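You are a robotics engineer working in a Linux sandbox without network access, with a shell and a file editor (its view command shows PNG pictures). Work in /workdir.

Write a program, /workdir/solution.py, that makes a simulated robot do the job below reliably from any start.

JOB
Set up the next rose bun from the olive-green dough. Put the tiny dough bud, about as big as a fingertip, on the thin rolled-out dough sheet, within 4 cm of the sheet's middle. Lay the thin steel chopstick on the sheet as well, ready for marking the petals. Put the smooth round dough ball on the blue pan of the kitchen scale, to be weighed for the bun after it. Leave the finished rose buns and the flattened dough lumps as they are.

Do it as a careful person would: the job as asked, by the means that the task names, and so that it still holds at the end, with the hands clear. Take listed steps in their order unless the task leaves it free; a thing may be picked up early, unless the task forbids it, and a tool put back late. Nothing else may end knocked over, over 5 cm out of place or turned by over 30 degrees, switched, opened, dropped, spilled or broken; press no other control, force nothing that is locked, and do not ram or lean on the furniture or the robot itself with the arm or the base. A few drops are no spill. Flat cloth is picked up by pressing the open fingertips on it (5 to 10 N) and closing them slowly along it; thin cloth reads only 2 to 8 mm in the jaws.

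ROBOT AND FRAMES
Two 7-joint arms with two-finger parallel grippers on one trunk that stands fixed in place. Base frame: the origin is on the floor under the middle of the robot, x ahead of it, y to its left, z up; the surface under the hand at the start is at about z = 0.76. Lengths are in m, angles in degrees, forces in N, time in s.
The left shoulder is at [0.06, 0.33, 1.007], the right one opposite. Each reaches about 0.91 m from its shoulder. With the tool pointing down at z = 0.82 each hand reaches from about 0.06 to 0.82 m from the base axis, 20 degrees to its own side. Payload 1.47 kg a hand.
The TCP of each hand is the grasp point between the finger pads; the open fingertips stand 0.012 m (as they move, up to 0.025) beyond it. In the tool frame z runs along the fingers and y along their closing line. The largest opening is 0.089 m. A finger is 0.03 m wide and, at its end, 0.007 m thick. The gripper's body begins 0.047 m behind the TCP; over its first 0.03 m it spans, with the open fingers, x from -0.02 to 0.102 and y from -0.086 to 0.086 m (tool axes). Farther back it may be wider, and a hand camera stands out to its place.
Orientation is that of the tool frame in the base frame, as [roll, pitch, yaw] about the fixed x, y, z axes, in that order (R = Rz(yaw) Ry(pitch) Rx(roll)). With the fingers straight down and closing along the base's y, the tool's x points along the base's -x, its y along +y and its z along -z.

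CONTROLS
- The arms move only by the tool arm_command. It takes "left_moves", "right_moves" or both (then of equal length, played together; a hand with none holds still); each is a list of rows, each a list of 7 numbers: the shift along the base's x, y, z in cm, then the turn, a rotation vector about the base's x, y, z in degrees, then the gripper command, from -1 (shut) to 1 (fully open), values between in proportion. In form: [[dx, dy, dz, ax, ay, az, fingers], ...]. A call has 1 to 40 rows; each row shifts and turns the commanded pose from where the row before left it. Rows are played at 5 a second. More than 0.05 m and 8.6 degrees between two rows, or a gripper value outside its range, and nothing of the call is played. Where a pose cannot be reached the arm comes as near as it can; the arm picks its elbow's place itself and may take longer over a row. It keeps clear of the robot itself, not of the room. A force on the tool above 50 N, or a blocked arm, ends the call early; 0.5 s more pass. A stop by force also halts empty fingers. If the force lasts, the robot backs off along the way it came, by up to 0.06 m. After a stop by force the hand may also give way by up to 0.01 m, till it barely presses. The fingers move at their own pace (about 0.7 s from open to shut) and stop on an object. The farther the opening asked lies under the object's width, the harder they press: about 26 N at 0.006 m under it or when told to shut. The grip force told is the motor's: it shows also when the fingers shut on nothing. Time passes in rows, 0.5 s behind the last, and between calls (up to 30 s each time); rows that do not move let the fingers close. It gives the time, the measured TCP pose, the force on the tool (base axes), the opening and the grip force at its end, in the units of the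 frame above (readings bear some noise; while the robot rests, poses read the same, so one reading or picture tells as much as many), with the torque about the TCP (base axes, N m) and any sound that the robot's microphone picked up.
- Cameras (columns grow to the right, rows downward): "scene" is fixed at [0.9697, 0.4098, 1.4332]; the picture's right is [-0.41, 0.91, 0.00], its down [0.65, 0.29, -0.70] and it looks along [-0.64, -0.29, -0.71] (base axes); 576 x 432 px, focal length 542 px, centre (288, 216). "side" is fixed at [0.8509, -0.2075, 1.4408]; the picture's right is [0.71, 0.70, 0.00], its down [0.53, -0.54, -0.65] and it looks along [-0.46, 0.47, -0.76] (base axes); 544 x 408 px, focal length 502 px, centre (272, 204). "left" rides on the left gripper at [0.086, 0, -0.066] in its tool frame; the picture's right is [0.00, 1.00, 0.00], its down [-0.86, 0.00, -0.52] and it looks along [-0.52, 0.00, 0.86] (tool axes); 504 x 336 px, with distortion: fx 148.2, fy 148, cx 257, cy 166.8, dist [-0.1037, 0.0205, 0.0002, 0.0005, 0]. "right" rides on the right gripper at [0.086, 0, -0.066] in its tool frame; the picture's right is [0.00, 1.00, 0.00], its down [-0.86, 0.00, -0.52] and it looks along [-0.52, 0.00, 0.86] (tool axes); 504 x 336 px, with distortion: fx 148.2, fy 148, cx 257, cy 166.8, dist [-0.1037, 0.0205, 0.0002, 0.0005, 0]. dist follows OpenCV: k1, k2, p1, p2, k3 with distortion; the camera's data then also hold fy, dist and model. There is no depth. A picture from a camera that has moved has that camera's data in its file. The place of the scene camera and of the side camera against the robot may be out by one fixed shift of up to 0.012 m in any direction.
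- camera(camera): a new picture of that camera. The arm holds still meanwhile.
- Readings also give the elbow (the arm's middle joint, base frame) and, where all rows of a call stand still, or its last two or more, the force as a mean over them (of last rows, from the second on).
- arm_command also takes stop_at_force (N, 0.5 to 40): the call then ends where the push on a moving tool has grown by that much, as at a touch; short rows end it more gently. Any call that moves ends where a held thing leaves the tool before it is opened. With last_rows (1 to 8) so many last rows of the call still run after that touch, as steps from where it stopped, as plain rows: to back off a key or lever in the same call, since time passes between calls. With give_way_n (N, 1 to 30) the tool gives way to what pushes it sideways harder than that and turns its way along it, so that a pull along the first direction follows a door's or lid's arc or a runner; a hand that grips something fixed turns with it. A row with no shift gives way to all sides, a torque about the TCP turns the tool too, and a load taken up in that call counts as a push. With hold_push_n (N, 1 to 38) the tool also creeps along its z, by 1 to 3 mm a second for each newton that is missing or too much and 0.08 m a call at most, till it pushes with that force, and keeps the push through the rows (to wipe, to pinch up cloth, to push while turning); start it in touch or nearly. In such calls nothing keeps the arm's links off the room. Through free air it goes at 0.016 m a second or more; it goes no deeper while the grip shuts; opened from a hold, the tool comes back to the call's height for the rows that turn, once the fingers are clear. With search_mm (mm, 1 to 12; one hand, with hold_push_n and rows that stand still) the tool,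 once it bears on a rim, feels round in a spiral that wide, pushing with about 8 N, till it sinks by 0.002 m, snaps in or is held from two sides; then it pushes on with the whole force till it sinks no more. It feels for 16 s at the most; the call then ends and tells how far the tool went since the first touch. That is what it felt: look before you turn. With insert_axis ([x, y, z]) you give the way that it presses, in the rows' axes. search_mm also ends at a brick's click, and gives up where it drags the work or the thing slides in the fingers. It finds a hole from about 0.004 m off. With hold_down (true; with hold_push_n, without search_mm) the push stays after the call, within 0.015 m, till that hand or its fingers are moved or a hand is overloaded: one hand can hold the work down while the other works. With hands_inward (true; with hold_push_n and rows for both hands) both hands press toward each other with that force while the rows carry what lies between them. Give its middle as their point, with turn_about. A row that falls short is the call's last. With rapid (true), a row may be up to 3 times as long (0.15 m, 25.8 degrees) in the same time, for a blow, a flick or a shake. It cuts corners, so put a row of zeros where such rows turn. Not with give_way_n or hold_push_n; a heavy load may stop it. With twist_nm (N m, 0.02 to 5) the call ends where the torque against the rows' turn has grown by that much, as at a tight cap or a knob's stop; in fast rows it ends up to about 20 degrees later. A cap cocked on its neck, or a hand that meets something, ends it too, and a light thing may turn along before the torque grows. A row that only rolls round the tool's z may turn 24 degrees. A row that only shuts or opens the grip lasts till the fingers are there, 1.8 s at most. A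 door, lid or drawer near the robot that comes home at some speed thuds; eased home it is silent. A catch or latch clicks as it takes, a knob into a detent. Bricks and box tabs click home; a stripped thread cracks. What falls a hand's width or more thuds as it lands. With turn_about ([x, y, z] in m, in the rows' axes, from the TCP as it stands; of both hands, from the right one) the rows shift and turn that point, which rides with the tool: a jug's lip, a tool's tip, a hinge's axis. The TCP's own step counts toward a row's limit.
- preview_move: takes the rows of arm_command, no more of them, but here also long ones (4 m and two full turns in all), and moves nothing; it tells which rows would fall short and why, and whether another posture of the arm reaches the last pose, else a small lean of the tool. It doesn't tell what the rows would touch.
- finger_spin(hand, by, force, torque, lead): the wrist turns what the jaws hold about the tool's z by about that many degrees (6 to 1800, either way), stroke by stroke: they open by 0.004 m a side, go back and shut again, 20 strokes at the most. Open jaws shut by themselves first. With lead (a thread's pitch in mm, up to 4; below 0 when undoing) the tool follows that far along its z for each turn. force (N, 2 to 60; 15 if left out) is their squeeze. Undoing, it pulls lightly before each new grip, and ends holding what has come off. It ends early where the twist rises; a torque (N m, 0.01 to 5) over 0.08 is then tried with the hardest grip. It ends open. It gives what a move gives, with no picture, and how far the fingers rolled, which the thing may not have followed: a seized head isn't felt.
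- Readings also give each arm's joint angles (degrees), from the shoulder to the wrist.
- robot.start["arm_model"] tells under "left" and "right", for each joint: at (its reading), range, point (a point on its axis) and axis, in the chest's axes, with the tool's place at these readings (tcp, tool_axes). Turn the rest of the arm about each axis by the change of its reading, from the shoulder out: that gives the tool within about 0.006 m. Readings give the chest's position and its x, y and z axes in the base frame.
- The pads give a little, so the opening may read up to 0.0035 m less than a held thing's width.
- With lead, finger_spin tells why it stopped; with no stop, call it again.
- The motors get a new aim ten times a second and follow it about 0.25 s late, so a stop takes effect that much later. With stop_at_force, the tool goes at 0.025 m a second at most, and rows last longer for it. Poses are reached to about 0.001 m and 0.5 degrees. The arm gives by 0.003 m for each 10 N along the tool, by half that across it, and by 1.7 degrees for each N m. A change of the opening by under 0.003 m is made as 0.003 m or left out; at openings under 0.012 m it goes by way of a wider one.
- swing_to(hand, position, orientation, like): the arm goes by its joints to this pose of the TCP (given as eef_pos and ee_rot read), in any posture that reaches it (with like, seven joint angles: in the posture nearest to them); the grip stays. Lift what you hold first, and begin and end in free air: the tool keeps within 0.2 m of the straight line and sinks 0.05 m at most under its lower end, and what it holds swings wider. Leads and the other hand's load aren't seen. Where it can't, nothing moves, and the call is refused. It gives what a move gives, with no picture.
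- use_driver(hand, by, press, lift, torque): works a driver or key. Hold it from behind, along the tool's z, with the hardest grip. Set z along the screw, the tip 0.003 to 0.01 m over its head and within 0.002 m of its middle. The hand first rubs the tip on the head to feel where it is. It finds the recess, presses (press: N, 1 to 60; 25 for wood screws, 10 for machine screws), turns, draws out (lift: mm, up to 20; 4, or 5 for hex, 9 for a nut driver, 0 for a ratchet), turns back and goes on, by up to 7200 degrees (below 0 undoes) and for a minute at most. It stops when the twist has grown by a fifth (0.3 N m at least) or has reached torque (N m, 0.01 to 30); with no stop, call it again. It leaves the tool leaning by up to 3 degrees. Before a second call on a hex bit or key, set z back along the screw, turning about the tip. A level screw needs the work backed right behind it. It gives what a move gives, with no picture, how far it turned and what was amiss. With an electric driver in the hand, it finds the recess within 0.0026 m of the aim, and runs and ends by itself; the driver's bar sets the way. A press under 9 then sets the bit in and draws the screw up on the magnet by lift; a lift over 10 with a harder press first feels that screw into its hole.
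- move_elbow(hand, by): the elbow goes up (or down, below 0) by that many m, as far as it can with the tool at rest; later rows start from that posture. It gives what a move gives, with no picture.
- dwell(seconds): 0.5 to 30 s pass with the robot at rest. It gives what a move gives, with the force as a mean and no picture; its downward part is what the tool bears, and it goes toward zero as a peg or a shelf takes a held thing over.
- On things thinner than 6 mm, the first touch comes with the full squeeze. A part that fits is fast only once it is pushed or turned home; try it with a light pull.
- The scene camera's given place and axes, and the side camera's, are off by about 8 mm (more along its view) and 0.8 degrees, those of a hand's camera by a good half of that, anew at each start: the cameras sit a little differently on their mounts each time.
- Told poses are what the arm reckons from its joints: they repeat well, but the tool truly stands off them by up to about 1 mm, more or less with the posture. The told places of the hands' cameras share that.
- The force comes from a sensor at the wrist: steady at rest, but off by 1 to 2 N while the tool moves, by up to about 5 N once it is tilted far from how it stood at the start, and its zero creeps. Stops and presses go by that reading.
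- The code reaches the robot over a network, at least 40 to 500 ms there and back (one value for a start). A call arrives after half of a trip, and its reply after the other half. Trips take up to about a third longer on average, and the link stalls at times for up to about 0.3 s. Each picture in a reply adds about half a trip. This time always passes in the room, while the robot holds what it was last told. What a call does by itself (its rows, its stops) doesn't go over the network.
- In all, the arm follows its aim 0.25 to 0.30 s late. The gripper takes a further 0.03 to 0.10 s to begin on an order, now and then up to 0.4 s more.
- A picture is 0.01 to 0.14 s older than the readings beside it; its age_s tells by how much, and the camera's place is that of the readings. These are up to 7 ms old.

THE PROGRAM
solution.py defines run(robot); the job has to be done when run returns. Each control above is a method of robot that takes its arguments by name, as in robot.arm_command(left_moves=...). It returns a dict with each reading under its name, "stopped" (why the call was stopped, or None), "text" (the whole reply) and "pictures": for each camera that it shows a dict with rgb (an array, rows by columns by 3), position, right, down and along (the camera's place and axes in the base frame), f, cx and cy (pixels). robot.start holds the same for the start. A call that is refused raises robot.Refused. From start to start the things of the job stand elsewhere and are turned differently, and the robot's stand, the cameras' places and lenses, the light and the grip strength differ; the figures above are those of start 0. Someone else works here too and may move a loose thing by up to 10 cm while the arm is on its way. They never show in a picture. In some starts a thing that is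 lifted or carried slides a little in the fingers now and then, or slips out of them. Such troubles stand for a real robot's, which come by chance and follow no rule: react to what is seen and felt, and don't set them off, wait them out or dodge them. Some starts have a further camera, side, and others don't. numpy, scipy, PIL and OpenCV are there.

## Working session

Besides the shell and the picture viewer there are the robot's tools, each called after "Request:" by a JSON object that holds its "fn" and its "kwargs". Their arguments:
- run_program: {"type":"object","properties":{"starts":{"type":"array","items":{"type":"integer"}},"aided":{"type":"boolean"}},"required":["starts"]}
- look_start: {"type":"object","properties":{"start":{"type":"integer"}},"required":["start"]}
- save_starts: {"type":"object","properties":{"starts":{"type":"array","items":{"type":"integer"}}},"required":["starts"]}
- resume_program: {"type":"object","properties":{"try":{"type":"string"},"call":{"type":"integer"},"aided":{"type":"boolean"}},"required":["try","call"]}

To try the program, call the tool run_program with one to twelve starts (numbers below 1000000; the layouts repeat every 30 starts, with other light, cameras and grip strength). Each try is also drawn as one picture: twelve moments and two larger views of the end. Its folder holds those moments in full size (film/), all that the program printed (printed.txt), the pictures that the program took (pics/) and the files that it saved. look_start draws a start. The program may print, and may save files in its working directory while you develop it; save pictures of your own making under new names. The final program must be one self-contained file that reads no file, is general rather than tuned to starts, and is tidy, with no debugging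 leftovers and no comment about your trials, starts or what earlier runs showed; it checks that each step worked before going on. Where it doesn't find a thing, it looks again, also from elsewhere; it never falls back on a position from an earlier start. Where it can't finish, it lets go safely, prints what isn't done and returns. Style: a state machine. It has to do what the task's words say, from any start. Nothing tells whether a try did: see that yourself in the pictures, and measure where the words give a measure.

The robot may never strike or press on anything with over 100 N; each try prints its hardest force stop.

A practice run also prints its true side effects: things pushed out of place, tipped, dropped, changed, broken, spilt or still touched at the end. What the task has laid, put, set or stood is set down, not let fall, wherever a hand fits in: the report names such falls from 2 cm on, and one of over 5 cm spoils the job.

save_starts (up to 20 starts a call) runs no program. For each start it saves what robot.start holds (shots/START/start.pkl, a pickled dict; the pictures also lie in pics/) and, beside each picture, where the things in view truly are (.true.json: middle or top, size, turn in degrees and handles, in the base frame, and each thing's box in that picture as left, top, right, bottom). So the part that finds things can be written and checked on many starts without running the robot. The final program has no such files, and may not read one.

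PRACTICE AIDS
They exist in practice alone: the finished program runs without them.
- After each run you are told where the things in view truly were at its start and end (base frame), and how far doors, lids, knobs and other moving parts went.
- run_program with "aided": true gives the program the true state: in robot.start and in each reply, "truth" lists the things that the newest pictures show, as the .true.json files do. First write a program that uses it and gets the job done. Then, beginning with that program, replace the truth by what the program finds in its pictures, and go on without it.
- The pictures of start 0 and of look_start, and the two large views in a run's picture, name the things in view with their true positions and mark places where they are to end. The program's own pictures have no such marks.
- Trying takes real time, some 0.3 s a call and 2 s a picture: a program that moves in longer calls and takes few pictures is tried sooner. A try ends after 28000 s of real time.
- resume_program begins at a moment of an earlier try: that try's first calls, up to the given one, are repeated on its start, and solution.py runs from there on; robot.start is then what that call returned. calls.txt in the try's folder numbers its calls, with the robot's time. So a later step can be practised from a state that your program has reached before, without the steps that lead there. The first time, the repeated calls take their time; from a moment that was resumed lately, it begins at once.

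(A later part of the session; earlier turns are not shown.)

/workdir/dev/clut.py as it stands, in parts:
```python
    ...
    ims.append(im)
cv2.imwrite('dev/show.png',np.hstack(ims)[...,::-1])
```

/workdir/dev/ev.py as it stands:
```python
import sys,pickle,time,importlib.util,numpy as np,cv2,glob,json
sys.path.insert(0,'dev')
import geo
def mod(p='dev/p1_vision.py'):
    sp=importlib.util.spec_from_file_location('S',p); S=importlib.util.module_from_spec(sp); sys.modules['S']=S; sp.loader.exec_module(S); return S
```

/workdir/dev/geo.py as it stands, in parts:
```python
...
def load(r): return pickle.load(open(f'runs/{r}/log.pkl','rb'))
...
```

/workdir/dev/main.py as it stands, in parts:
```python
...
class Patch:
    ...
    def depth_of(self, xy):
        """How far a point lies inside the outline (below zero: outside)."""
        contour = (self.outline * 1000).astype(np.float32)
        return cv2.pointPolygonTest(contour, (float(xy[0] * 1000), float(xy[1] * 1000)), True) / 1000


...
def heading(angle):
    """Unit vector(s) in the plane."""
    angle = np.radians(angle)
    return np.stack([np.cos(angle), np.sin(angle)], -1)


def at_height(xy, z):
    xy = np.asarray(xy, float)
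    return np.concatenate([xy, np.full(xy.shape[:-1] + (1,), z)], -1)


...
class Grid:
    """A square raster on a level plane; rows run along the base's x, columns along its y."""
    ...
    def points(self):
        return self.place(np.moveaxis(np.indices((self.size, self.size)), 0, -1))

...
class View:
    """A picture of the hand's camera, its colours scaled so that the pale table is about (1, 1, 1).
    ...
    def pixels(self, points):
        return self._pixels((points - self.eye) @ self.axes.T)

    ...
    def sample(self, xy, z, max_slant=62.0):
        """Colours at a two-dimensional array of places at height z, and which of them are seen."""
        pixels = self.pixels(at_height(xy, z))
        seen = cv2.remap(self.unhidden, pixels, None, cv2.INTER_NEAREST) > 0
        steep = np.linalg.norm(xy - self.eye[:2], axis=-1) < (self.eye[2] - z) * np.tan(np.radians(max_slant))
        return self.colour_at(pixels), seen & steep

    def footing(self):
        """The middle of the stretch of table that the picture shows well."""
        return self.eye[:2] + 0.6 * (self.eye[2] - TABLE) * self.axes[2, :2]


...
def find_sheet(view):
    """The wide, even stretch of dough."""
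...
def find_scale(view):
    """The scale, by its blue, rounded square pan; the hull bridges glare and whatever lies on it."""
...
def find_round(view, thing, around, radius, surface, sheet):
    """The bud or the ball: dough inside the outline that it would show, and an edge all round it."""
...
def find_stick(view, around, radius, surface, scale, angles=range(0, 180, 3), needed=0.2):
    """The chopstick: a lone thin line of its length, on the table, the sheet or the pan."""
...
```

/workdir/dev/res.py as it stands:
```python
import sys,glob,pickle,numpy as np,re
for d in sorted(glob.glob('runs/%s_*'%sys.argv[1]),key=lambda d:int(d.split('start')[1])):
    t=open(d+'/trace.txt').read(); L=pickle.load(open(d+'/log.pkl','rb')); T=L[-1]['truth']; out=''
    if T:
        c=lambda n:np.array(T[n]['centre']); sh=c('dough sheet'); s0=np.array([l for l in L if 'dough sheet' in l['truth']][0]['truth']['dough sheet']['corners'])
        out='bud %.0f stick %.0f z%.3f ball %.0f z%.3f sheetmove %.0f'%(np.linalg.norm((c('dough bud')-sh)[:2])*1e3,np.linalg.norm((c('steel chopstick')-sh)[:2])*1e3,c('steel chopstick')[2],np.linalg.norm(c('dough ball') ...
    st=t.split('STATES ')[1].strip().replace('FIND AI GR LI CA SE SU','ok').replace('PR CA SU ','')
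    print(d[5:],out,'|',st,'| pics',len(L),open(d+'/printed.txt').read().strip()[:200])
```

Request:
{"fn": "run_program", "kwargs": {"starts": [1,2,4,5,6,7,9,11,13,14], "aided": true}}

```text
start 1: the program ran to its end; ended at 153 s after 85 calls; force stops 0; side effects: none; picture: runs/008_start1/film.png
truly, at the start (base frame, m): dough bud middle [0.34, 0.08, 0.765]; dough sheet middle [0.431, 0.178, 0.761], its own corners [[0.382, 0.229, 0.761], [0.394, 0.119, 0.761], [0.499, 0.152, 0.761], [0.467, 0.241, 0.761]], 100% lying open; steel chopstick middle [0.592, -0.024, 0.763], turned -89.0 degrees; dough ball middle [0.54, 0.1, 0.774]; scale's pan top [0.447, -0.033, 0.795], turned -89.0 degrees; fresh rose bun middle [0.415, 0.352, 0.77]; kitchen scale middle [0.42, -0.037, 0.777], turned -90.0 degrees; fresh rose bun middle [0.395, 0.424, 0.771]; fresh rose bun middle [0.49, 0.348, 0.771]; fresh rose bun middle [0.476, 0.422, 0.771]; paper liner middle [0.411, 0.356, 0.76], its own corners [[0.382, 0.385, 0.76], [0.382, 0.327, 0.76], [0.44, 0.328, 0.76], [0.441, 0.386, 0.76]], 100% lying open; scale's ON key middle [0.359, -0.086, 0.781], slid to -0.0 (shut 0.0, open 0.002); scale's TARE key middle [0.357, -0.061, 0.781], slid to -0.0 (shut 0.0, open 0.002); paper liner middle [0.398, 0.422, 0.76], its own corners [[0.368, 0.452, 0.76], [0.369, 0.394, 0.76], [0.427, 0.393, 0.76], [0.426, 0.451, 0.76]], 100% lying open; paper liner middle [0.475, 0.418, 0.76], its own corners [[0.447, 0.447, 0.76], [0.445, 0.388, 0.76], [0.504, 0.389, 0.76], [0.504, 0.447, 0.76]], 100% lying open; paper liner middle [0.493, 0.347, 0.76], its own corners [[0.463, 0.376, 0.76], [0.465, 0.318, 0.76], [0.522, 0.318, 0.761], [0.521, 0.375, 0.76]], 100%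 lying open
truly, at the end (base frame, m): dough bud middle [0.414, 0.197, 0.769]; dough sheet middle [0.431, 0.178, 0.761], its own corners [[0.382, 0.229, 0.761], [0.394, 0.119, 0.761], [0.499, 0.152, 0.761], [0.467, 0.241, 0.761]], 100% lying open; steel chopstick middle [0.439, 0.174, 0.765], turned -134.0 degrees; dough ball middle [0.446, -0.033, 0.809]; scale's pan top [0.447, -0.033, 0.795], turned -89.0 degrees; kitchen scale middle [0.42, -0.037, 0.777], turned -90.0 degrees; scale's TARE key middle [0.357, -0.061, 0.781], slid to -0.0 (shut 0.0, open 0.002); scale's ON key middle [0.359, -0.086, 0.781], slid to -0.0 (shut 0.0, open 0.002); fresh rose bun middle [0.573, 0.187, 0.772]; paper liner middle [0.573, 0.19, 0.76], its own corners [[0.543, 0.22, 0.76], [0.544, 0.161, 0.76], [0.602, 0.161, 0.76], [0.602, 0.219, 0.76]], 100% lying open; fresh rose bun middle [0.585, 0.273, 0.773]; fresh rose bun middle [0.415, 0.352, 0.77]; paper liner middle [0.581, 0.271, 0.76], its own corners [[0.551, 0.301, 0.76], [0.552, 0.242, 0.76], [0.61, 0.242, 0.76], [0.609, 0.3, 0.76]], 100% lying open; fresh rose bun middle [0.49, 0.348, 0.771]; paper liner middle [0.411, 0.356, 0.76], its own corners [[0.382, 0.385, 0.76], [0.382, 0.327, 0.76], [0.44, 0.328, 0.76], [0.441, 0.386, 0.76]], 100% lying open; dough piece middle [0.679, 0.117, 0.768]
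truly, parts that move: scale's ON key slides from 0 (shut) to 2 (open) mm: -0 at the start, -0 to -0 on the way, -0 at the end; scale's TARE key slides from 0 (shut) to 2 (open) mm: -0 at the start, -0 to -0 on the way, -0 at the end

start 2: the program ran to its end; ended at 168 s after 81 calls; force stops 0; side effects: none; picture: runs/008_start2/film.png
truly, at the start (base frame, m): dough bud middle [0.34, 0.08, 0.765]; dough sheet middle [0.431, 0.178, 0.761], its own corners [[0.382, 0.229, 0.761], [0.394, 0.119, 0.761], [0.499, 0.152, 0.761], [0.467, 0.241, 0.761]], 100% lying open; steel chopstick middle [0.575, -0.009, 0.763], turned 73.0 degrees; dough ball middle [0.54, 0.1, 0.774]; scale's pan top [0.447, -0.033, 0.795], turned -89.0 degrees; kitchen scale middle [0.42, -0.037, 0.777], turned -90.0 degrees; fresh rose bun middle [0.415, 0.352, 0.77]; fresh rose bun middle [0.49, 0.348, 0.771]; scale's TARE key middle [0.357, -0.061, 0.781], slid to -0.0 (shut 0.0, open 0.002); paper liner middle [0.411, 0.356, 0.76], its own corners [[0.382, 0.385, 0.76], [0.382, 0.327, 0.76], [0.44, 0.328, 0.76], [0.441, 0.386, 0.76]], 100% lying open; scale's ON key middle [0.359, -0.086, 0.781], slid to -0.0 (shut 0.0, open 0.002); fresh rose bun middle [0.395, 0.424, 0.771]; paper liner middle [0.493, 0.347, 0.76], its own corners [[0.463, 0.376, 0.76], [0.465, 0.318, 0.76], [0.522, 0.318, 0.761], [0.521, 0.375, 0.76]], 100% lying open; fresh rose bun middle [0.476, 0.422, 0.771]; paper liner middle [0.398, 0.422, 0.76], its own corners [[0.368, 0.452, 0.76], [0.369, 0.394, 0.76], [0.427, 0.393, 0.76], [0.426, 0.451, 0.76]], 100% lying open; fresh rose bun middle [0.551, 0.349, 0.772]
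truly, at the end (base frame, m): dough bud middle [0.413, 0.19, 0.769]; dough sheet middle [0.431, 0.178, 0.761], its own corners [[0.382, 0.229, 0.761], [0.394, 0.119, 0.761], [0.499, 0.152, 0.761], [0.467, 0.241, 0.761]], 100% lying open; steel chopstick middle [0.442, 0.168, 0.765], turned 58.0 degrees; dough ball middle [0.446, -0.035, 0.809]; scale's pan top [0.447, -0.033, 0.795], turned -89.0 degrees; kitchen scale middle [0.42, -0.037, 0.777], turned -90.0 degrees; scale's TARE key middle [0.357, -0.061, 0.781], slid to -0.0 (shut 0.0, open 0.002); scale's ON key middle [0.359, -0.086, 0.781], slid to -0.0 (shut 0.0, open 0.002); fresh rose bun middle [0.573, 0.187, 0.772]; paper liner middle [0.573, 0.19, 0.76], its own corners [[0.543, 0.22, 0.76], [0.544, 0.161, 0.76], [0.602, 0.161, 0.76], [0.602, 0.219, 0.76]], 100% lying open; fresh rose bun middle [0.585, 0.273, 0.773]; paper liner middle [0.581, 0.271, 0.76], its own corners [[0.551, 0.301, 0.76], [0.552, 0.242, 0.76], [0.61, 0.242, 0.76], [0.609, 0.3, 0.76]], 100% lying open; fresh rose bun middle [0.415, 0.352, 0.77]; fresh rose bun middle [0.49, 0.348, 0.771]; paper liner middle [0.411, 0.356, 0.76], its own corners [[0.382, 0.385, 0.76], [0.382, 0.327, 0.76], [0.44, 0.328, 0.76], [0.441, 0.386, 0.76]], 100% lying open; dough crumb middle [0.577, -0.114, 0.762], turned -90.0 degrees
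truly, parts that move: scale's TARE key slides from 0 (shut) to 2 (open) mm: -0 at the start, -0 to -0 on the way, -0 at the end; scale's ON key slides from 0 (shut) to 2 (open) mm: -0 at the start, -0 to -0 on the way, -0 at the end

start 4: the program ran to its end; ended at 155 s after 81 calls; force stops 0; side effects: none; picture: runs/008_start4/film.png
truly, at the start (base frame, m): dough bud middle [0.39, 0.08, 0.765]; dough sheet middle [0.481, 0.178, 0.761], its own corners [[0.432, 0.229, 0.761], [0.444, 0.119, 0.761], [0.549, 0.152, 0.761], [0.517, 0.241, 0.761]], 100% lying open; steel chopstick middle [0.618, -0.012, 0.763], turned 103.0 degrees; dough ball middle [0.59, 0.1, 0.774]; scale's pan top [0.497, -0.033, 0.795], turned -89.0 degrees; scale's ON key middle [0.409, -0.086, 0.781], slid to -0.0 (shut 0.0, open 0.002); scale's TARE key middle [0.407, -0.061, 0.781], slid to -0.0 (shut 0.0, open 0.002); kitchen scale middle [0.47, -0.037, 0.777], turned -90.0 degrees; fresh rose bun middle [0.465, 0.352, 0.77]; paper liner middle [0.461, 0.356, 0.76], its own corners [[0.432, 0.385, 0.76], [0.432, 0.327, 0.76], [0.49, 0.328, 0.76], [0.491, 0.386, 0.76]], 100% lying open; fresh rose bun middle [0.54, 0.348, 0.771]; fresh rose bun middle [0.445, 0.424, 0.771]; paper liner middle [0.543, 0.347, 0.76], its own corners [[0.513, 0.376, 0.76], [0.515, 0.318, 0.76], [0.572, 0.318, 0.761], [0.571, 0.375, 0.76]], 100% lying open; paper liner middle [0.448, 0.422, 0.76], its own corners [[0.418, 0.452, 0.76], [0.419, 0.394, 0.76], [0.477, 0.393, 0.76], [0.476, 0.451, 0.76]], 100% lying open; fresh rose bun middle [0.526, 0.422, 0.771]; fresh rose bun middle [0.601, 0.349, 0.772]
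truly, at the end (base frame, m): dough bud middle [0.462, 0.194, 0.769]; dough sheet middle [0.481, 0.178, 0.761], its own corners [[0.432, 0.229, 0.761], [0.444, 0.119, 0.761], [0.549, 0.152, 0.761], [0.517, 0.241, 0.761]], 100% lying open; steel chopstick middle [0.485, 0.167, 0.765], turned 88.0 degrees; dough ball middle [0.496, -0.032, 0.809]; scale's pan top [0.497, -0.033, 0.795], turned -89.0 degrees; kitchen scale middle [0.47, -0.037, 0.777], turned -90.0 degrees; scale's TARE key middle [0.407, -0.061, 0.781], slid to -0.0 (shut 0.0, open 0.002); scale's ON key middle [0.409, -0.086, 0.781], slid to -0.0 (shut 0.0, open 0.002); fresh rose bun middle [0.623, 0.187, 0.772]; paper liner middle [0.623, 0.19, 0.76], its own corners [[0.593, 0.22, 0.76], [0.594, 0.161, 0.76], [0.652, 0.161, 0.76], [0.652, 0.219, 0.76]], 100% lying open; fresh rose bun middle [0.635, 0.273, 0.773]; fresh rose bun middle [0.465, 0.352, 0.77]; paper liner middle [0.631, 0.271, 0.76], its own corners [[0.601, 0.301, 0.76], [0.602, 0.242, 0.76], [0.66, 0.242, 0.76], [0.659, 0.3, 0.76]], 100% lying open; fresh rose bun middle [0.54, 0.348, 0.771]; paper liner middle [0.461, 0.356, 0.76], its own corners [[0.432, 0.385, 0.76], [0.432, 0.327, 0.76], [0.49, 0.328, 0.76], [0.491, 0.386, 0.76]], 100% lying open; dough piece middle [0.729, 0.117, 0.768]
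truly, parts that move: scale's ON key slides from 0 (shut) to 2 (open) mm: -0 at the start, -0 to -0 on the way, -0 at the end; scale's TARE key slides from 0 (shut) to 2 (open) mm: -0 at the start, -0 to -0 on the way, -0 at the end

start 5: the program ran to its end; ended at 146 s after 81 calls; force stops 0; side effects: none; picture: runs/008_start5/film.png
truly, at the start (base frame, m): dough bud middle [0.39, 0.13, 0.765]; dough sheet middle [0.481, 0.228, 0.761], its own corners [[0.432, 0.279, 0.761], [0.444, 0.169, 0.761], [0.549, 0.202, 0.761], [0.517, 0.291, 0.761]], 100% lying open; steel chopstick middle [0.608, 0.014, 0.763], turned 83.0 degrees; dough ball middle [0.59, 0.15, 0.774]; scale's pan top [0.497, 0.017, 0.795], turned -89.0 degrees; scale's ON key middle [0.409, -0.036, 0.781], slid to -0.0 (shut 0.0, open 0.002); scale's TARE key middle [0.407, -0.011, 0.781], slid to -0.0 (shut 0.0, open 0.002); fresh rose bun middle [0.465, 0.402, 0.77]; kitchen scale middle [0.47, 0.013, 0.777], turned -90.0 degrees; paper liner middle [0.461, 0.406, 0.76], its own corners [[0.432, 0.435, 0.76], [0.432, 0.377, 0.76], [0.49, 0.378, 0.76], [0.491, 0.436, 0.76]], 100% lying open; fresh rose bun middle [0.54, 0.398, 0.771]; fresh rose bun middle [0.445, 0.474, 0.771]; paper liner middle [0.543, 0.397, 0.76], its own corners [[0.513, 0.426, 0.76], [0.515, 0.368, 0.76], [0.572, 0.368, 0.761], [0.572, 0.425, 0.76]], 100% lying open; paper liner middle [0.448, 0.472, 0.76], its own corners [[0.418, 0.502, 0.76], [0.419, 0.444, 0.76], [0.477, 0.443, 0.76], [0.476, 0.501, 0.76]], 100% lying open; fresh rose bun middle [0.526, 0.472, 0.771]; paper liner middle [0.525, 0.468, 0.76], its own corners [[0.497, 0.497, 0.76], [0.495, 0.438, 0.76], [0.554, 0.439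, 0.76], [0.554, 0.497, 0.76]], 100% lying open
truly, at the end (base frame, m): dough bud middle [0.463, 0.213, 0.769]; dough sheet middle [0.481, 0.228, 0.761], its own corners [[0.432, 0.279, 0.761], [0.444, 0.169, 0.761], [0.549, 0.202, 0.761], [0.517, 0.291, 0.761]], 100% lying open; steel chopstick middle [0.482, 0.238, 0.765], turned 97.0 degrees; dough ball middle [0.496, 0.016, 0.809]; scale's pan top [0.497, 0.017, 0.795], turned -89.0 degrees; kitchen scale middle [0.47, 0.013, 0.777], turned -90.0 degrees; scale's TARE key middle [0.407, -0.011, 0.781], slid to -0.0 (shut 0.0, open 0.002); scale's ON key middle [0.409, -0.036, 0.781], slid to -0.0 (shut 0.0, open 0.002); fresh rose bun middle [0.623, 0.237, 0.772]; paper liner middle [0.623, 0.24, 0.76], its own corners [[0.593, 0.27, 0.76], [0.594, 0.211, 0.76], [0.652, 0.211, 0.76], [0.652, 0.269, 0.76]], 100% lying open; fresh rose bun middle [0.635, 0.323, 0.773]; fresh rose bun middle [0.465, 0.402, 0.77]; paper liner middle [0.631, 0.321, 0.76], its own corners [[0.601, 0.351, 0.76], [0.602, 0.292, 0.76], [0.66, 0.292, 0.76], [0.659, 0.35, 0.76]], 100% lying open; fresh rose bun middle [0.54, 0.398, 0.771]; paper liner middle [0.461, 0.406, 0.76], its own corners [[0.432, 0.435, 0.76], [0.432, 0.377, 0.76], [0.49, 0.378, 0.76], [0.491, 0.436, 0.76]], 100% lying open; dough piece middle [0.729, 0.167, 0.768]
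truly, parts that move: scale's ON key slides from 0 (shut) to 2 (open) mm: -0 at the start, -0 to -0 on the way, -0 at the end; scale's TARE key slides from 0 (shut) to 2 (open) mm: -0 at the start, -0 to -0 on the way, -0 at the end

start 6: the program ran to its end; ended at 152 s after 81 calls; force stops 0; side effects: none; picture: runs/008_start6/film.png
truly, at the start (base frame, m): dough bud middle [0.34, 0.08, 0.765]; dough sheet middle [0.431, 0.178, 0.761], its own corners [[0.382, 0.229, 0.761], [0.394, 0.119, 0.761], [0.499, 0.152, 0.761], [0.467, 0.241, 0.761]], 100% lying open; steel chopstick middle [0.55, -0.029, 0.763], turned -93.0 degrees; dough ball middle [0.54, 0.1, 0.774]; scale's pan top [0.447, -0.033, 0.795], turned -89.0 degrees; scale's TARE key middle [0.357, -0.061, 0.781], slid to -0.0 (shut 0.0, open 0.002); scale's ON key middle [0.359, -0.086, 0.781], slid to -0.0 (shut 0.0, open 0.002); kitchen scale middle [0.42, -0.037, 0.777], turned -90.0 degrees; fresh rose bun middle [0.415, 0.352, 0.77]; paper liner middle [0.411, 0.356, 0.76], its own corners [[0.382, 0.385, 0.76], [0.382, 0.327, 0.76], [0.44, 0.328, 0.76], [0.441, 0.386, 0.76]], 100% lying open; fresh rose bun middle [0.49, 0.348, 0.771]; paper liner middle [0.493, 0.347, 0.76], its own corners [[0.463, 0.376, 0.76], [0.465, 0.318, 0.76], [0.522, 0.318, 0.761], [0.521, 0.375, 0.76]], 100% lying open; fresh rose bun middle [0.395, 0.424, 0.771]; fresh rose bun middle [0.551, 0.349, 0.772]; fresh rose bun middle [0.573, 0.187, 0.772]; fresh rose bun middle [0.585, 0.273, 0.773]
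truly, at the end (base frame, m): dough bud middle [0.416, 0.167, 0.768]; dough sheet middle [0.431, 0.178, 0.761], its own corners [[0.382, 0.229, 0.761], [0.394, 0.119, 0.761], [0.499, 0.152, 0.761], [0.467, 0.241, 0.761]], 100% lying open; steel chopstick middle [0.434, 0.179, 0.765], turned -79.0 degrees; dough ball middle [0.445, -0.035, 0.809]; scale's pan top [0.447, -0.033, 0.795], turned -89.0 degrees; kitchen scale middle [0.42, -0.037, 0.777], turned -90.0 degrees; scale's TARE key middle [0.357, -0.061, 0.781], slid to -0.0 (shut 0.0, open 0.002); scale's ON key middle [0.359, -0.086, 0.781], slid to -0.0 (shut 0.0, open 0.002); fresh rose bun middle [0.573, 0.187, 0.772]; paper liner middle [0.573, 0.19, 0.76], its own corners [[0.543, 0.22, 0.76], [0.544, 0.161, 0.76], [0.602, 0.161, 0.76], [0.602, 0.219, 0.76]], 100% lying open; fresh rose bun middle [0.585, 0.273, 0.773]; fresh rose bun middle [0.415, 0.352, 0.77]; paper liner middle [0.581, 0.271, 0.76], its own corners [[0.551, 0.301, 0.76], [0.552, 0.242, 0.76], [0.61, 0.242, 0.76], [0.609, 0.3, 0.76]], 100% lying open; fresh rose bun middle [0.49, 0.348, 0.771]; paper liner middle [0.411, 0.356, 0.76], its own corners [[0.382, 0.385, 0.76], [0.382, 0.327, 0.76], [0.44, 0.328, 0.76], [0.441, 0.386, 0.76]], 100% lying open; dough crumb middle [0.577, -0.114, 0.762], turned -90.0 degrees
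truly, parts that move: scale's TARE key slides from 0 (shut) to 2 (open) mm: -0 at the start, -0 to -0 on the way, -0 at the end; scale's ON key slides from 0 (shut) to 2 (open) mm: -0 at the start, -0 to -0 on the way, -0 at the end

start 7: the program ran to its end; ended at 151 s after 80 calls; force stops 0; side effects: none; picture: runs/008_start7/film.png
truly, at the start (base frame, m): dough bud middle [0.39, 0.08, 0.765]; dough sheet middle [0.481, 0.178, 0.761], its own corners [[0.432, 0.229, 0.761], [0.444, 0.119, 0.761], [0.549, 0.152, 0.761], [0.517, 0.241, 0.761]], 100% lying open; steel chopstick middle [0.571, 0.211, 0.763], turned -88.0 degrees; dough ball middle [0.59, 0.1, 0.774]; scale's pan top [0.497, -0.033, 0.795], turned -89.0 degrees; kitchen scale middle [0.47, -0.037, 0.777], turned -90.0 degrees; fresh rose bun middle [0.445, 0.424, 0.771]; scale's TARE key middle [0.407, -0.061, 0.781], slid to -0.0 (shut 0.0, open 0.002); fresh rose bun middle [0.526, 0.422, 0.771]; fresh rose bun middle [0.465, 0.352, 0.77]; scale's ON key middle [0.409, -0.086, 0.781], slid to -0.0 (shut 0.0, open 0.002); fresh rose bun middle [0.54, 0.348, 0.771]; paper liner middle [0.448, 0.422, 0.76], its own corners [[0.418, 0.452, 0.76], [0.419, 0.394, 0.76], [0.477, 0.393, 0.76], [0.476, 0.451, 0.76]], 100% lying open; paper liner middle [0.525, 0.418, 0.76], its own corners [[0.497, 0.447, 0.76], [0.495, 0.388, 0.76], [0.554, 0.389, 0.76], [0.554, 0.447, 0.76]], 100% lying open; paper liner middle [0.461, 0.356, 0.76], its own corners [[0.432, 0.385, 0.76], [0.432, 0.327, 0.76], [0.49, 0.328, 0.76], [0.491, 0.386, 0.76]], 100% lying open; paper liner middle [0.543, 0.347, 0.76], its own corners [[0.513, 0.376, 0.76], [0.515, 0.318, 0.76], [0.572, 0.318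, 0.761], [0.571, 0.375, 0.76]], 100% lying open
truly, at the end (base frame, m): dough bud middle [0.462, 0.199, 0.768]; dough sheet middle [0.481, 0.178, 0.761], its own corners [[0.432, 0.229, 0.761], [0.444, 0.119, 0.761], [0.549, 0.152, 0.761], [0.517, 0.241, 0.761]], 100% lying open; steel chopstick middle [0.477, 0.171, 0.765], turned -148.0 degrees; dough ball middle [0.497, -0.032, 0.809]; scale's pan top [0.497, -0.033, 0.795], turned -89.0 degrees; kitchen scale middle [0.47, -0.037, 0.777], turned -90.0 degrees; scale's TARE key middle [0.407, -0.061, 0.781], slid to -0.0 (shut 0.0, open 0.002); scale's ON key middle [0.409, -0.086, 0.781], slid to -0.0 (shut 0.0, open 0.002); fresh rose bun middle [0.623, 0.187, 0.772]; paper liner middle [0.623, 0.19, 0.76], its own corners [[0.593, 0.22, 0.76], [0.594, 0.161, 0.76], [0.652, 0.161, 0.76], [0.652, 0.219, 0.76]], 100% lying open; fresh rose bun middle [0.635, 0.273, 0.773]; fresh rose bun middle [0.465, 0.352, 0.77]; paper liner middle [0.631, 0.271, 0.76], its own corners [[0.601, 0.301, 0.76], [0.602, 0.242, 0.76], [0.66, 0.242, 0.76], [0.659, 0.3, 0.76]], 100% lying open; fresh rose bun middle [0.54, 0.348, 0.771]; paper liner middle [0.461, 0.356, 0.76], its own corners [[0.432, 0.385, 0.76], [0.432, 0.327, 0.76], [0.49, 0.328, 0.76], [0.491, 0.386, 0.76]], 100% lying open; dough piece middle [0.729, 0.117, 0.768]
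truly, parts that move: scale's TARE key slides from 0 (shut) to 2 (open) mm: -0 at the start, -0 to -0 on the way, -0 at the end; scale's ON key slides from 0 (shut) to 2 (open) mm: -0 at the start, -0 to -0 on the way, -0 at the end

start 9: the program ran to its end; ended at 142 s after 81 calls; force stops 0; side effects: none; picture: runs/008_start9/film.png
truly, at the start (base frame, m): dough bud middle [0.39, 0.08, 0.765]; dough sheet middle [0.481, 0.178, 0.761], its own corners [[0.432, 0.229, 0.761], [0.444, 0.119, 0.761], [0.549, 0.152, 0.761], [0.517, 0.241, 0.761]], 100% lying open; steel chopstick middle [0.619, 0.028, 0.763], turned -92.0 degrees; dough ball middle [0.59, 0.1, 0.774]; scale's pan top [0.497, -0.033, 0.795], turned -89.0 degrees; kitchen scale middle [0.47, -0.037, 0.777], turned -90.0 degrees; scale's ON key middle [0.409, -0.086, 0.781], slid to -0.0 (shut 0.0, open 0.002); scale's TARE key middle [0.407, -0.061, 0.781], slid to -0.0 (shut 0.0, open 0.002); fresh rose bun middle [0.465, 0.352, 0.77]; paper liner middle [0.461, 0.356, 0.76], its own corners [[0.432, 0.385, 0.76], [0.432, 0.327, 0.76], [0.49, 0.328, 0.76], [0.491, 0.386, 0.76]], 100% lying open; fresh rose bun middle [0.445, 0.424, 0.771]; fresh rose bun middle [0.54, 0.348, 0.771]; paper liner middle [0.448, 0.422, 0.76], its own corners [[0.418, 0.452, 0.76], [0.419, 0.394, 0.76], [0.477, 0.393, 0.76], [0.476, 0.451, 0.76]], 100% lying open; fresh rose bun middle [0.526, 0.422, 0.771]; paper liner middle [0.543, 0.347, 0.76], its own corners [[0.513, 0.376, 0.76], [0.515, 0.318, 0.76], [0.572, 0.318, 0.761], [0.571, 0.375, 0.76]], 100% lying open; paper liner middle [0.525, 0.418, 0.76], its own corners [[0.497, 0.447, 0.76], [0.495, 0.388, 0.76], [0.554, 0.389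, 0.76], [0.554, 0.447, 0.76]], 100% lying open
truly, at the end (base frame, m): dough bud middle [0.462, 0.17, 0.769]; dough sheet middle [0.481, 0.178, 0.761], its own corners [[0.432, 0.229, 0.761], [0.444, 0.119, 0.761], [0.549, 0.152, 0.761], [0.517, 0.241, 0.761]], 100% lying open; steel chopstick middle [0.492, 0.19, 0.765], turned -107.0 degrees; dough ball middle [0.493, -0.033, 0.809]; scale's pan top [0.497, -0.033, 0.795], turned -89.0 degrees; kitchen scale middle [0.47, -0.037, 0.777], turned -90.0 degrees; scale's TARE key middle [0.407, -0.061, 0.781], slid to -0.0 (shut 0.0, open 0.002); scale's ON key middle [0.409, -0.086, 0.781], slid to -0.0 (shut 0.0, open 0.002); fresh rose bun middle [0.623, 0.187, 0.772]; paper liner middle [0.623, 0.19, 0.76], its own corners [[0.593, 0.22, 0.76], [0.594, 0.161, 0.76], [0.652, 0.161, 0.76], [0.652, 0.219, 0.76]], 100% lying open; fresh rose bun middle [0.635, 0.273, 0.773]; fresh rose bun middle [0.465, 0.352, 0.77]; paper liner middle [0.631, 0.271, 0.76], its own corners [[0.601, 0.301, 0.76], [0.602, 0.242, 0.76], [0.66, 0.242, 0.76], [0.659, 0.3, 0.76]], 100% lying open; fresh rose bun middle [0.54, 0.348, 0.771]; paper liner middle [0.461, 0.356, 0.76], its own corners [[0.432, 0.385, 0.76], [0.432, 0.327, 0.76], [0.49, 0.328, 0.76], [0.491, 0.386, 0.76]], 100% lying open; paper liner middle [0.543, 0.347, 0.76], its own corners [[0.513, 0.376, 0.76], [0.515, 0.318, 0.76], [0.572, 0.318, 0.761], [0.571, 0.375, 0.76]], 100% lying open
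truly, parts that move: scale's ON key slides from 0 (shut) to 2 (open) mm: -0 at the start, -0 to -0 on the way, -0 at the end; scale's TARE key slides from 0 (shut) to 2 (open) mm: -0 at the start, -0 to -0 on the way, -0 at the end

start 11: the program ran to its end; ended at 162 s after 85 calls; force stops 0; side effects: none; picture: runs/008_start11/film.png
truly, at the start (base frame, m): dough bud middle [0.39, 0.08, 0.765]; dough sheet middle [0.481, 0.178, 0.761], its own corners [[0.432, 0.229, 0.761], [0.444, 0.119, 0.761], [0.549, 0.152, 0.761], [0.517, 0.241, 0.761]], 100% lying open; steel chopstick middle [0.651, 0.059, 0.763], turned 94.0 degrees; dough ball middle [0.59, 0.1, 0.774]; scale's pan top [0.497, -0.033, 0.795], turned -89.0 degrees; kitchen scale middle [0.47, -0.037, 0.777], turned -90.0 degrees; scale's TARE key middle [0.407, -0.061, 0.781], slid to -0.0 (shut 0.0, open 0.002); scale's ON key middle [0.409, -0.086, 0.781], slid to -0.0 (shut 0.0, open 0.002); fresh rose bun middle [0.465, 0.352, 0.77]; paper liner middle [0.461, 0.356, 0.76], its own corners [[0.432, 0.385, 0.76], [0.432, 0.327, 0.76], [0.49, 0.328, 0.76], [0.491, 0.386, 0.76]], 100% lying open; fresh rose bun middle [0.445, 0.424, 0.771]; fresh rose bun middle [0.54, 0.348, 0.771]; paper liner middle [0.448, 0.422, 0.76], its own corners [[0.418, 0.452, 0.76], [0.419, 0.394, 0.76], [0.477, 0.393, 0.76], [0.476, 0.451, 0.76]], 100% lying open; paper liner middle [0.543, 0.347, 0.76], its own corners [[0.513, 0.376, 0.76], [0.515, 0.318, 0.76], [0.572, 0.318, 0.761], [0.571, 0.375, 0.76]], 100% lying open; fresh rose bun middle [0.526, 0.422, 0.771]; paper liner middle [0.525, 0.418, 0.76], its own corners [[0.497, 0.447, 0.76], [0.495, 0.388, 0.76], [0.554, 0.389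, 0.76], [0.554, 0.447, 0.76]], 100% lying open
truly, at the end (base frame, m): dough bud middle [0.462, 0.167, 0.769]; dough sheet middle [0.481, 0.178, 0.761], its own corners [[0.432, 0.229, 0.761], [0.444, 0.119, 0.761], [0.549, 0.152, 0.761], [0.517, 0.241, 0.761]], 100% lying open; steel chopstick middle [0.485, 0.194, 0.765], turned 124.0 degrees; dough ball middle [0.498, -0.035, 0.809]; scale's pan top [0.497, -0.033, 0.795], turned -89.0 degrees; kitchen scale middle [0.47, -0.037, 0.777], turned -90.0 degrees; scale's TARE key middle [0.407, -0.061, 0.781], slid to -0.0 (shut 0.0, open 0.002); scale's ON key middle [0.409, -0.086, 0.781], slid to -0.0 (shut 0.0, open 0.002); fresh rose bun middle [0.623, 0.187, 0.772]; paper liner middle [0.623, 0.19, 0.76], its own corners [[0.593, 0.22, 0.76], [0.594, 0.161, 0.76], [0.652, 0.161, 0.76], [0.652, 0.219, 0.76]], 100% lying open; fresh rose bun middle [0.635, 0.273, 0.773]; paper liner middle [0.631, 0.271, 0.76], its own corners [[0.601, 0.301, 0.76], [0.602, 0.242, 0.76], [0.66, 0.242, 0.76], [0.659, 0.3, 0.76]], 100% lying open; fresh rose bun middle [0.465, 0.352, 0.77]; fresh rose bun middle [0.54, 0.348, 0.771]; paper liner middle [0.461, 0.356, 0.76], its own corners [[0.432, 0.385, 0.76], [0.432, 0.327, 0.76], [0.49, 0.328, 0.76], [0.491, 0.386, 0.76]], 100% lying open; dough piece middle [0.729, 0.117, 0.768]
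truly, parts that move: scale's TARE key slides from 0 (shut) to 2 (open) mm: -0 at the start, -0 to -0 on the way, -0 at the end; scale's ON key slides from 0 (shut) to 2 (open) mm: -0 at the start, -0 to -0 on the way, -0 at the end

start 13: the program ran to its end; ended at 156 s after 85 calls; force stops 0; side effects: none; picture: runs/008_start13/film.png
truly, at the start (base frame, m): dough bud middle [0.34, 0.08, 0.765]; dough sheet middle [0.431, 0.178, 0.761], its own corners [[0.382, 0.229, 0.761], [0.394, 0.119, 0.761], [0.499, 0.152, 0.761], [0.467, 0.241, 0.761]], 100% lying open; steel chopstick middle [0.585, 0.013, 0.763], turned 94.0 degrees; dough ball middle [0.54, 0.1, 0.774]; scale's pan top [0.447, -0.033, 0.795], turned -89.0 degrees; kitchen scale middle [0.42, -0.037, 0.777], turned -90.0 degrees; dough crumb middle [0.577, -0.114, 0.762], turned -90.0 degrees; scale's ON key middle [0.359, -0.086, 0.781], slid to -0.0 (shut 0.0, open 0.002); scale's TARE key middle [0.357, -0.061, 0.781], slid to -0.0 (shut 0.0, open 0.002); fresh rose bun middle [0.415, 0.352, 0.77]; fresh rose bun middle [0.49, 0.348, 0.771]; paper liner middle [0.411, 0.356, 0.76], its own corners [[0.382, 0.385, 0.76], [0.382, 0.327, 0.76], [0.44, 0.328, 0.76], [0.441, 0.386, 0.76]], 100% lying open; paper liner middle [0.493, 0.347, 0.76], its own corners [[0.463, 0.376, 0.76], [0.465, 0.318, 0.76], [0.522, 0.318, 0.761], [0.521, 0.375, 0.76]], 100% lying open; fresh rose bun middle [0.551, 0.349, 0.772]; fresh rose bun middle [0.476, 0.422, 0.771]; fresh rose bun middle [0.585, 0.273, 0.773]
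truly, at the end (base frame, m): dough bud middle [0.419, 0.177, 0.768]; dough sheet middle [0.431, 0.178, 0.761], its own corners [[0.382, 0.229, 0.761], [0.394, 0.119, 0.761], [0.499, 0.152, 0.761], [0.467, 0.241, 0.761]], 100% lying open; steel chopstick middle [0.449, 0.197, 0.765], turned 124.0 degrees; dough ball middle [0.446, -0.033, 0.809]; scale's pan top [0.447, -0.033, 0.795], turned -89.0 degrees; kitchen scale middle [0.42, -0.037, 0.777], turned -90.0 degrees; scale's TARE key middle [0.357, -0.061, 0.781], slid to -0.0 (shut 0.0, open 0.002); scale's ON key middle [0.359, -0.086, 0.781], slid to -0.0 (shut 0.0, open 0.002); fresh rose bun middle [0.573, 0.187, 0.772]; paper liner middle [0.573, 0.19, 0.76], its own corners [[0.543, 0.22, 0.76], [0.544, 0.161, 0.76], [0.602, 0.161, 0.76], [0.602, 0.219, 0.76]], 100% lying open; fresh rose bun middle [0.585, 0.273, 0.773]; paper liner middle [0.581, 0.271, 0.76], its own corners [[0.551, 0.301, 0.76], [0.552, 0.242, 0.76], [0.61, 0.242, 0.76], [0.609, 0.3, 0.76]], 100% lying open; fresh rose bun middle [0.415, 0.352, 0.77]; fresh rose bun middle [0.49, 0.348, 0.771]; paper liner middle [0.411, 0.356, 0.76], its own corners [[0.382, 0.385, 0.76], [0.382, 0.327, 0.76], [0.44, 0.328, 0.76], [0.441, 0.386, 0.76]], 100% lying open; dough piece middle [0.679, 0.117, 0.768]
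truly, parts that move: scale's ON key slides from 0 (shut) to 2 (open) mm: -0 at the start, -0 to -0 on the way, -0 at the end; scale's TARE key slides from 0 (shut) to 2 (open) mm: -0 at the start, -0 to -0 on the way, -0 at the end

start 14: the program ran to its end; ended at 189 s after 83 calls; force stops 0; side effects: none; picture: runs/008_start14/film.png
truly, at the start (base frame, m): dough bud middle [0.39, 0.08, 0.765]; dough sheet middle [0.481, 0.179, 0.761], its own corners [[0.432, 0.229, 0.761], [0.444, 0.119, 0.761], [0.549, 0.152, 0.761], [0.517, 0.241, 0.761]], 100% lying open; steel chopstick middle [0.631, 0.024, 0.763], turned 88.0 degrees; dough ball middle [0.59, 0.1, 0.774]; scale's pan top [0.497, -0.032, 0.795], turned -88.0 degrees; kitchen scale middle [0.47, -0.037, 0.777], turned -90.0 degrees; scale's TARE key middle [0.407, -0.061, 0.781], slid to -0.0 (shut 0.0, open 0.002); scale's ON key middle [0.409, -0.086, 0.781], slid to -0.0 (shut 0.0, open 0.002); fresh rose bun middle [0.54, 0.348, 0.771]; fresh rose bun middle [0.464, 0.352, 0.77]; fresh rose bun middle [0.526, 0.422, 0.771]; fresh rose bun middle [0.445, 0.424, 0.771]; paper liner middle [0.543, 0.347, 0.76], its own corners [[0.513, 0.376, 0.76], [0.515, 0.318, 0.76], [0.572, 0.318, 0.761], [0.571, 0.375, 0.76]], 100% lying open; fresh rose bun middle [0.601, 0.349, 0.772]; paper liner middle [0.461, 0.356, 0.76], its own corners [[0.432, 0.385, 0.76], [0.431, 0.327, 0.76], [0.49, 0.328, 0.76], [0.49, 0.386, 0.76]], 100% lying open; paper liner middle [0.525, 0.418, 0.76], its own corners [[0.497, 0.447, 0.76], [0.495, 0.388, 0.76], [0.554, 0.39, 0.76], [0.554, 0.447, 0.76]], 100% lying open
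truly, at the end (base frame, m): dough bud middle [0.461, 0.197, 0.769]; dough sheet middle [0.481, 0.179, 0.761], its own corners [[0.432, 0.229, 0.761], [0.444, 0.119, 0.761], [0.549, 0.152, 0.761], [0.517, 0.241, 0.761]], 100% lying open; steel chopstick middle [0.486, 0.172, 0.765], turned 43.0 degrees; dough ball middle [0.496, -0.032, 0.809]; scale's pan top [0.497, -0.032, 0.795], turned -88.0 degrees; kitchen scale middle [0.47, -0.037, 0.777], turned -90.0 degrees; scale's TARE key middle [0.407, -0.061, 0.781], slid to -0.0 (shut 0.0, open 0.002); scale's ON key middle [0.409, -0.086, 0.781], slid to -0.0 (shut 0.0, open 0.002); fresh rose bun middle [0.623, 0.187, 0.772]; paper liner middle [0.623, 0.19, 0.76], its own corners [[0.593, 0.22, 0.76], [0.594, 0.161, 0.76], [0.652, 0.161, 0.76], [0.652, 0.219, 0.76]], 100% lying open; fresh rose bun middle [0.635, 0.273, 0.773]; fresh rose bun middle [0.464, 0.352, 0.77]; paper liner middle [0.631, 0.272, 0.76], its own corners [[0.601, 0.301, 0.76], [0.602, 0.242, 0.76], [0.66, 0.242, 0.76], [0.659, 0.3, 0.76]], 100% lying open; fresh rose bun middle [0.54, 0.348, 0.771]; paper liner middle [0.461, 0.356, 0.76], its own corners [[0.432, 0.385, 0.76], [0.431, 0.327, 0.76], [0.49, 0.328, 0.76], [0.49, 0.386, 0.76]], 100% lying open; dough piece middle [0.729, 0.117, 0.768]
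truly, parts that move: scale's TARE key slides from 0 (shut) to 2 (open) mm: -0 at the start, -0 to -0 on the way, -0 at the end; scale's ON key slides from 0 (shut) to 2 (open) mm: -0 at the start, -0 to -0 on the way, -0 at the end
```

```bash
cd /workdir && python dev/res.py 008; cat > dev/stat.py <<'E'
import sys; sys.path.insert(0,'dev')
from ev import *
from multiprocessing import Pool
import collections
cv2.setNumThreads(1)
S=mod('dev/main.py')
N={S.BUD:'dough bud',S.STICK:'steel chopstick',S.BALL:'dough ball'}
def one(d):
    L=pickle.load(open(d+'/log.pkl','rb')); out=[]; sheet=scale=None
    for l in L:
        if l['cam']!='left' or l['holding'] or not any(k in l['tag'] for k in('PREP','SURV','FIND')): continue
        v=S.View(l['pic'],l['shift'],l['state']['left_opening']); T=l['truth']
        if 'FIND' not in l['tag']: sheet=S.find_sheet(v) or sheet; scale=S.find_scale(v) or scale
        if 'PREP' in l['tag']: continue
        for t in S.THINGS:
            c=np.array(T[N[t]]['centre']); surf=S.PAN_TOP if c[2]>0.79 else S.TABLE
            f=lambda v,ar,r,su: S.find_stick(v,ar,r,su,scale,needed=0) if t is S.STICK else S.find_round(v,t,ar,r,su,sheet)
            pts=c[:2]+(np.linspace(-.08,.08,9)[:,None]*S.heading(T[N[t]]['yaw']) if t is S.STICK else (t.radius+0.003)*S.heading(np.arange(0,360,40)))
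            vis=v.sample(pts[None],c[2])[1].mean()
            if vis>0.85:
                s=f(v,c[:2],0.02,surf); out.append((t.name,'pos'+('_sheet' if sheet.depth_of(c)>0 else '_pan' if c[2]>0.79 else ''),s.score if s else 0,d[5:]+':'+l['tag'],None if s is None else s.xy-c[:2]))
            # negatives: hide the true thing
            keep=v.unhidden.copy(); col=v.colour.copy()
            pts=np.vstack([p+(t.radius+0.006)*S.heading(np.arange(0,360,30)) for p in (c[:2]+np.array([-.088,.088])[:,None]*S.heading(T[N[t]]['yaw']) if t is S.STICK else [c[:2]])])
            m=np.zeros_like(keep); cv2.fillConvexPoly(m,cv2.convexHull(v.pixels(S.at_height(pts,c[2])).astype(np.int32)),1); v.unhidden=keep*(1-m)
            for su,ar,r in((S.TABLE,v.footing(),0.24),(S.PAN_TOP,scale.pan.xy,0.07)):
                s=f(v,ar,r,su)
                if s and (su==S.PAN_TOP)==(scale.pan.depth_of(s.xy)>0): out.append((t.name,'neg',s.score,d[5:]+':'+l['tag'],s.xy-sheet.xy))
            v.unhidden=keep
    return out
if __name__=='__main__':
    D=[d for p in sys.argv[1:] for d in sorted(glob.glob('runs/%s*'%p))]
    R=sum(Pool(8).map(one,D),[]); G=collections.defaultdict(list)
    for r in R: G[r[:2]].append(r)
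    for k in sorted(G):
        g=sorted(G[k],key=lambda r:r[2],reverse=k[1]=='neg'); sc=[r[2] for r in g]
        print(k,len(g),np.round(np.percentile(sc,[0,5,25,50,100]),2), '' if k[1]=='neg' else 'maxerr %.1f'%max(np.linalg.norm(r[4])*1e3 for r in g if r[4] is not None))
        for r in g[:5]: print('      %.2f'%r[2],r[3],None if r[4] is None else np.round(r[4],3))
E
mv dev/stat.py dev/pstat.py; nproc; time python dev/pstat.py 007 008
```

```text
008_start1 bud 25 stick 9 z0.765 ball 1 z0.809 sheetmove 0 | ok ok ok WI | pics 21 
008_start2 bud 22 stick 15 z0.765 ball 2 z0.809 sheetmove 0 | ok ok ok WI | pics 19 
008_start4 bud 25 stick 12 z0.765 ball 1 z0.809 sheetmove 0 | ok ok ok WI | pics 19 
008_start5 bud 23 stick 10 z0.765 ball 1 z0.809 sheetmove 0 | ok ok ok WI | pics 19 
008_start6 bud 19 stick 3 z0.765 ball 3 z0.809 sheetmove 0 | ok ok ok WI | pics 19 
008_start7 bud 28 stick 8 z0.765 ball 1 z0.809 sheetmove 0 | ok ok ok WI | pics 19 
008_start9 bud 21 stick 16 z0.765 ball 4 z0.809 sheetmove 0 | ok ok ok WI | pics 19 
008_start11 bud 22 stick 16 z0.765 ball 2 z0.809 sheetmove 0 | ok ok ok WI | pics 21 
008_start13 bud 12 stick 26 z0.765 ball 1 z0.809 sheetmove 0 | ok ok ok WI | pics 21 
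008_start14 bud 27 stick 9 z0.765 ball 1 z0.809 sheetmove 0 | ok ok ok WI | pics 20 
2
('chopstick', 'neg') 174 [0.   0.01 0.03 0.06 0.37] 
      0.37 008_start5:13_FIND_ball [-0.007 -0.281]
      0.32 008_start14:14_FIND_ball [ 0.   -0.28]
      0.31 008_start11:15_FIND_ball [ 0.001 -0.283]
      0.29 008_start6:13_FIND_ball [-0.    -0.282]
      0.23 008_start7:3_FIND_bud [-0.176 -0.219]
('chopstick', 'pos') 27 [0.44 0.45 0.54 0.57 0.68] maxerr 19.2
      0.44 008_start6:7_SURVEY_bud [-0.002 -0.001]
      0.45 007_start20:2_SURVEY_ [-0.004  0.019]
      0.47 008_start6:2_SURVEY_ [-0.002 -0.001]
      0.48 007_start20:8_FIND_chopstick [-0.002 -0.001]
      0.48 008_start13:9_FIND_chopstick [ 0.    -0.001]
('chopstick', 'pos_sheet') 26 [0.46 0.56 0.59 0.63 0.73] maxerr 11.6
      0.46 008_start2:13_FIND_ball [-0.003  0.   ]
      0.56 008_start7:17_SURVEY_ball [-0.006 -0.   ]
      0.57 008_start1:14_SURVEY_chopstick [0.006 0.01 ]
      0.57 008_start1:19_SURVEY_ball [0.001 0.004]
      0.57 007_start12:19_SURVEY_ball [-0.001  0.002]
('dough ball', 'neg') 9 [0.7  0.7  0.71 0.74 0.85] 
      0.85 008_start11:15_FIND_ball [0.061 0.163]
      0.79 008_start11:10_FIND_chopstick [0.155 0.092]
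      0.74 008_start13:9_FIND_chopstick [0.208 0.048]
      0.74 008_start14:9_FIND_chopstick [0.209 0.046]
      0.74 008_start11:9_FIND_chopstick [0.155 0.09 ]
('dough ball', 'pos') 69 [0.78 0.87 0.88 0.88 0.91] maxerr 3.8
      0.78 008_start11:10_FIND_chopstick [ 0.    -0.001]
      0.87 008_start7:2_SURVEY_ [-0.002  0.001]
      0.87 008_start11:7_SURVEY_bud [-0.    -0.001]
      0.87 008_start7:7_SURVEY_bud [-0.002  0.   ]
      0.87 008_start13:14_SURVEY_chopstick [ 0.    -0.001]
('dough ball', 'pos_pan') 12 [0.88 0.89 0.89 0.9  0.9 ] maxerr 3.6
      0.88 008_start14:18_SURVEY_ball [0. 0.]
      0.89 008_start6:17_SURVEY_ball [-0.003 -0.001]
      0.89 008_start5:17_SURVEY_ball [-0.002 -0.   ]
      0.89 007_start12:19_SURVEY_ball [-0.002  0.001]
      0.89 007_start20:17_SURVEY_ball [-0.004 -0.   ]
('dough bud', 'neg') 18 [0.4  0.42 0.48 0.56 0.76] 
      0.76 008_start5:13_FIND_ball [ 0.219 -0.054]
      0.73 008_start6:8_FIND_chopstick [ 0.22  -0.051]
      0.72 008_start4:12_SURVEY_chopstick [ 0.013 -0.066]
      0.70 008_start4:17_SURVEY_ball [ 0.012 -0.066]
      0.68 008_start9:12_SURVEY_chopstick [0.036 0.051]
('dough bud', 'pos') 24 [0.84 0.85 0.86 0.87 0.89] maxerr 4.3
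      0.84 007_start20:3_FIND_bud [-0.002 -0.   ]
      0.85 008_start9:3_FIND_bud [-0.002  0.   ]
      0.85 008_start11:3_FIND_bud [-0.001 -0.001]
      0.86 008_start2:2_SURVEY_ [-0.001 -0.002]
      0.86 008_start13:2_SURVEY_ [ 0. -0.]
('dough bud', 'pos_sheet') 56 [0.   0.57 0.65 0.72 0.84] maxerr 15.7
      0.00 008_start11:10_FIND_chopstick None
      0.45 008_start1:10_FIND_chopstick [ 0.003 -0.002]
      0.56 007_start20:12_SURVEY_chopstick [-0.002  0.003]
      0.58 007_start20:17_SURVEY_ball [-0.002  0.002]
      0.59 008_start11:8_FIND_chopstick [ 0.001 -0.003]
real	1m23.072s
user	2m38.311s
sys	0m4.976s
```

```bash
cd /workdir && cat > dev/fp.py <<'E'
import sys; sys.path.insert(0,'dev')
from ev import *
S=mod('dev/main.py'); ims=[]
for a in sys.argv[1:]:
    r,tag,dx,dy=a.split(':'); l=[l for l in geo.load(r) if l['tag']==tag][0]
    v=S.View(l['pic'],l['shift'],l['state']['left_opening']); p=np.array(l['truth']['dough sheet']['centre'][:2])+[-0.004,0.003]+np.array([float(dx),float(dy)])
    G=S.Grid(p,0.075,0.0005); col,seen=v.sample(G.points(),S.TABLE+0.008); im=np.clip(col*180*(0.6+0.4*seen[...,None]),0,255).astype(np.uint8)
    cv2.drawMarker(im,(150,150),(255,0,0),0,8); cv2.putText(im,r+':'+tag,(3,12),0,0.4,(255,0,0),1); ims.append(im)
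while len(ims)%5: ims.append(ims[0]*0)
cv2.imwrite('dev/show.png',np.vstack([np.hstack(ims[i:i+5]) for i in range(0,len(ims),5)])[...,::-1])
E
python dev/fp.py 008_start5:13_FIND_ball:-0.007:-0.281 008_start7:3_FIND_bud:-0.176:-0.219 008_start11:15_FIND_ball:0.061:0.163 008_start11:10_FIND_chopstick:0.155:0.092 008_start13:9_FIND_chopstick:0.208:0.048 008_start5:13_FIND_ball:0.219:-0.054 008_start4:12_SURVEY_chopstick:0.013:-0.066 008_start9:12_SURVEY_chopstick:0.036:0.051 008_start11:10_FIND_chopstick:0.11:-0.08 008_start11:8_FIND_chopstick:0:0
```

```text
(no output)
```

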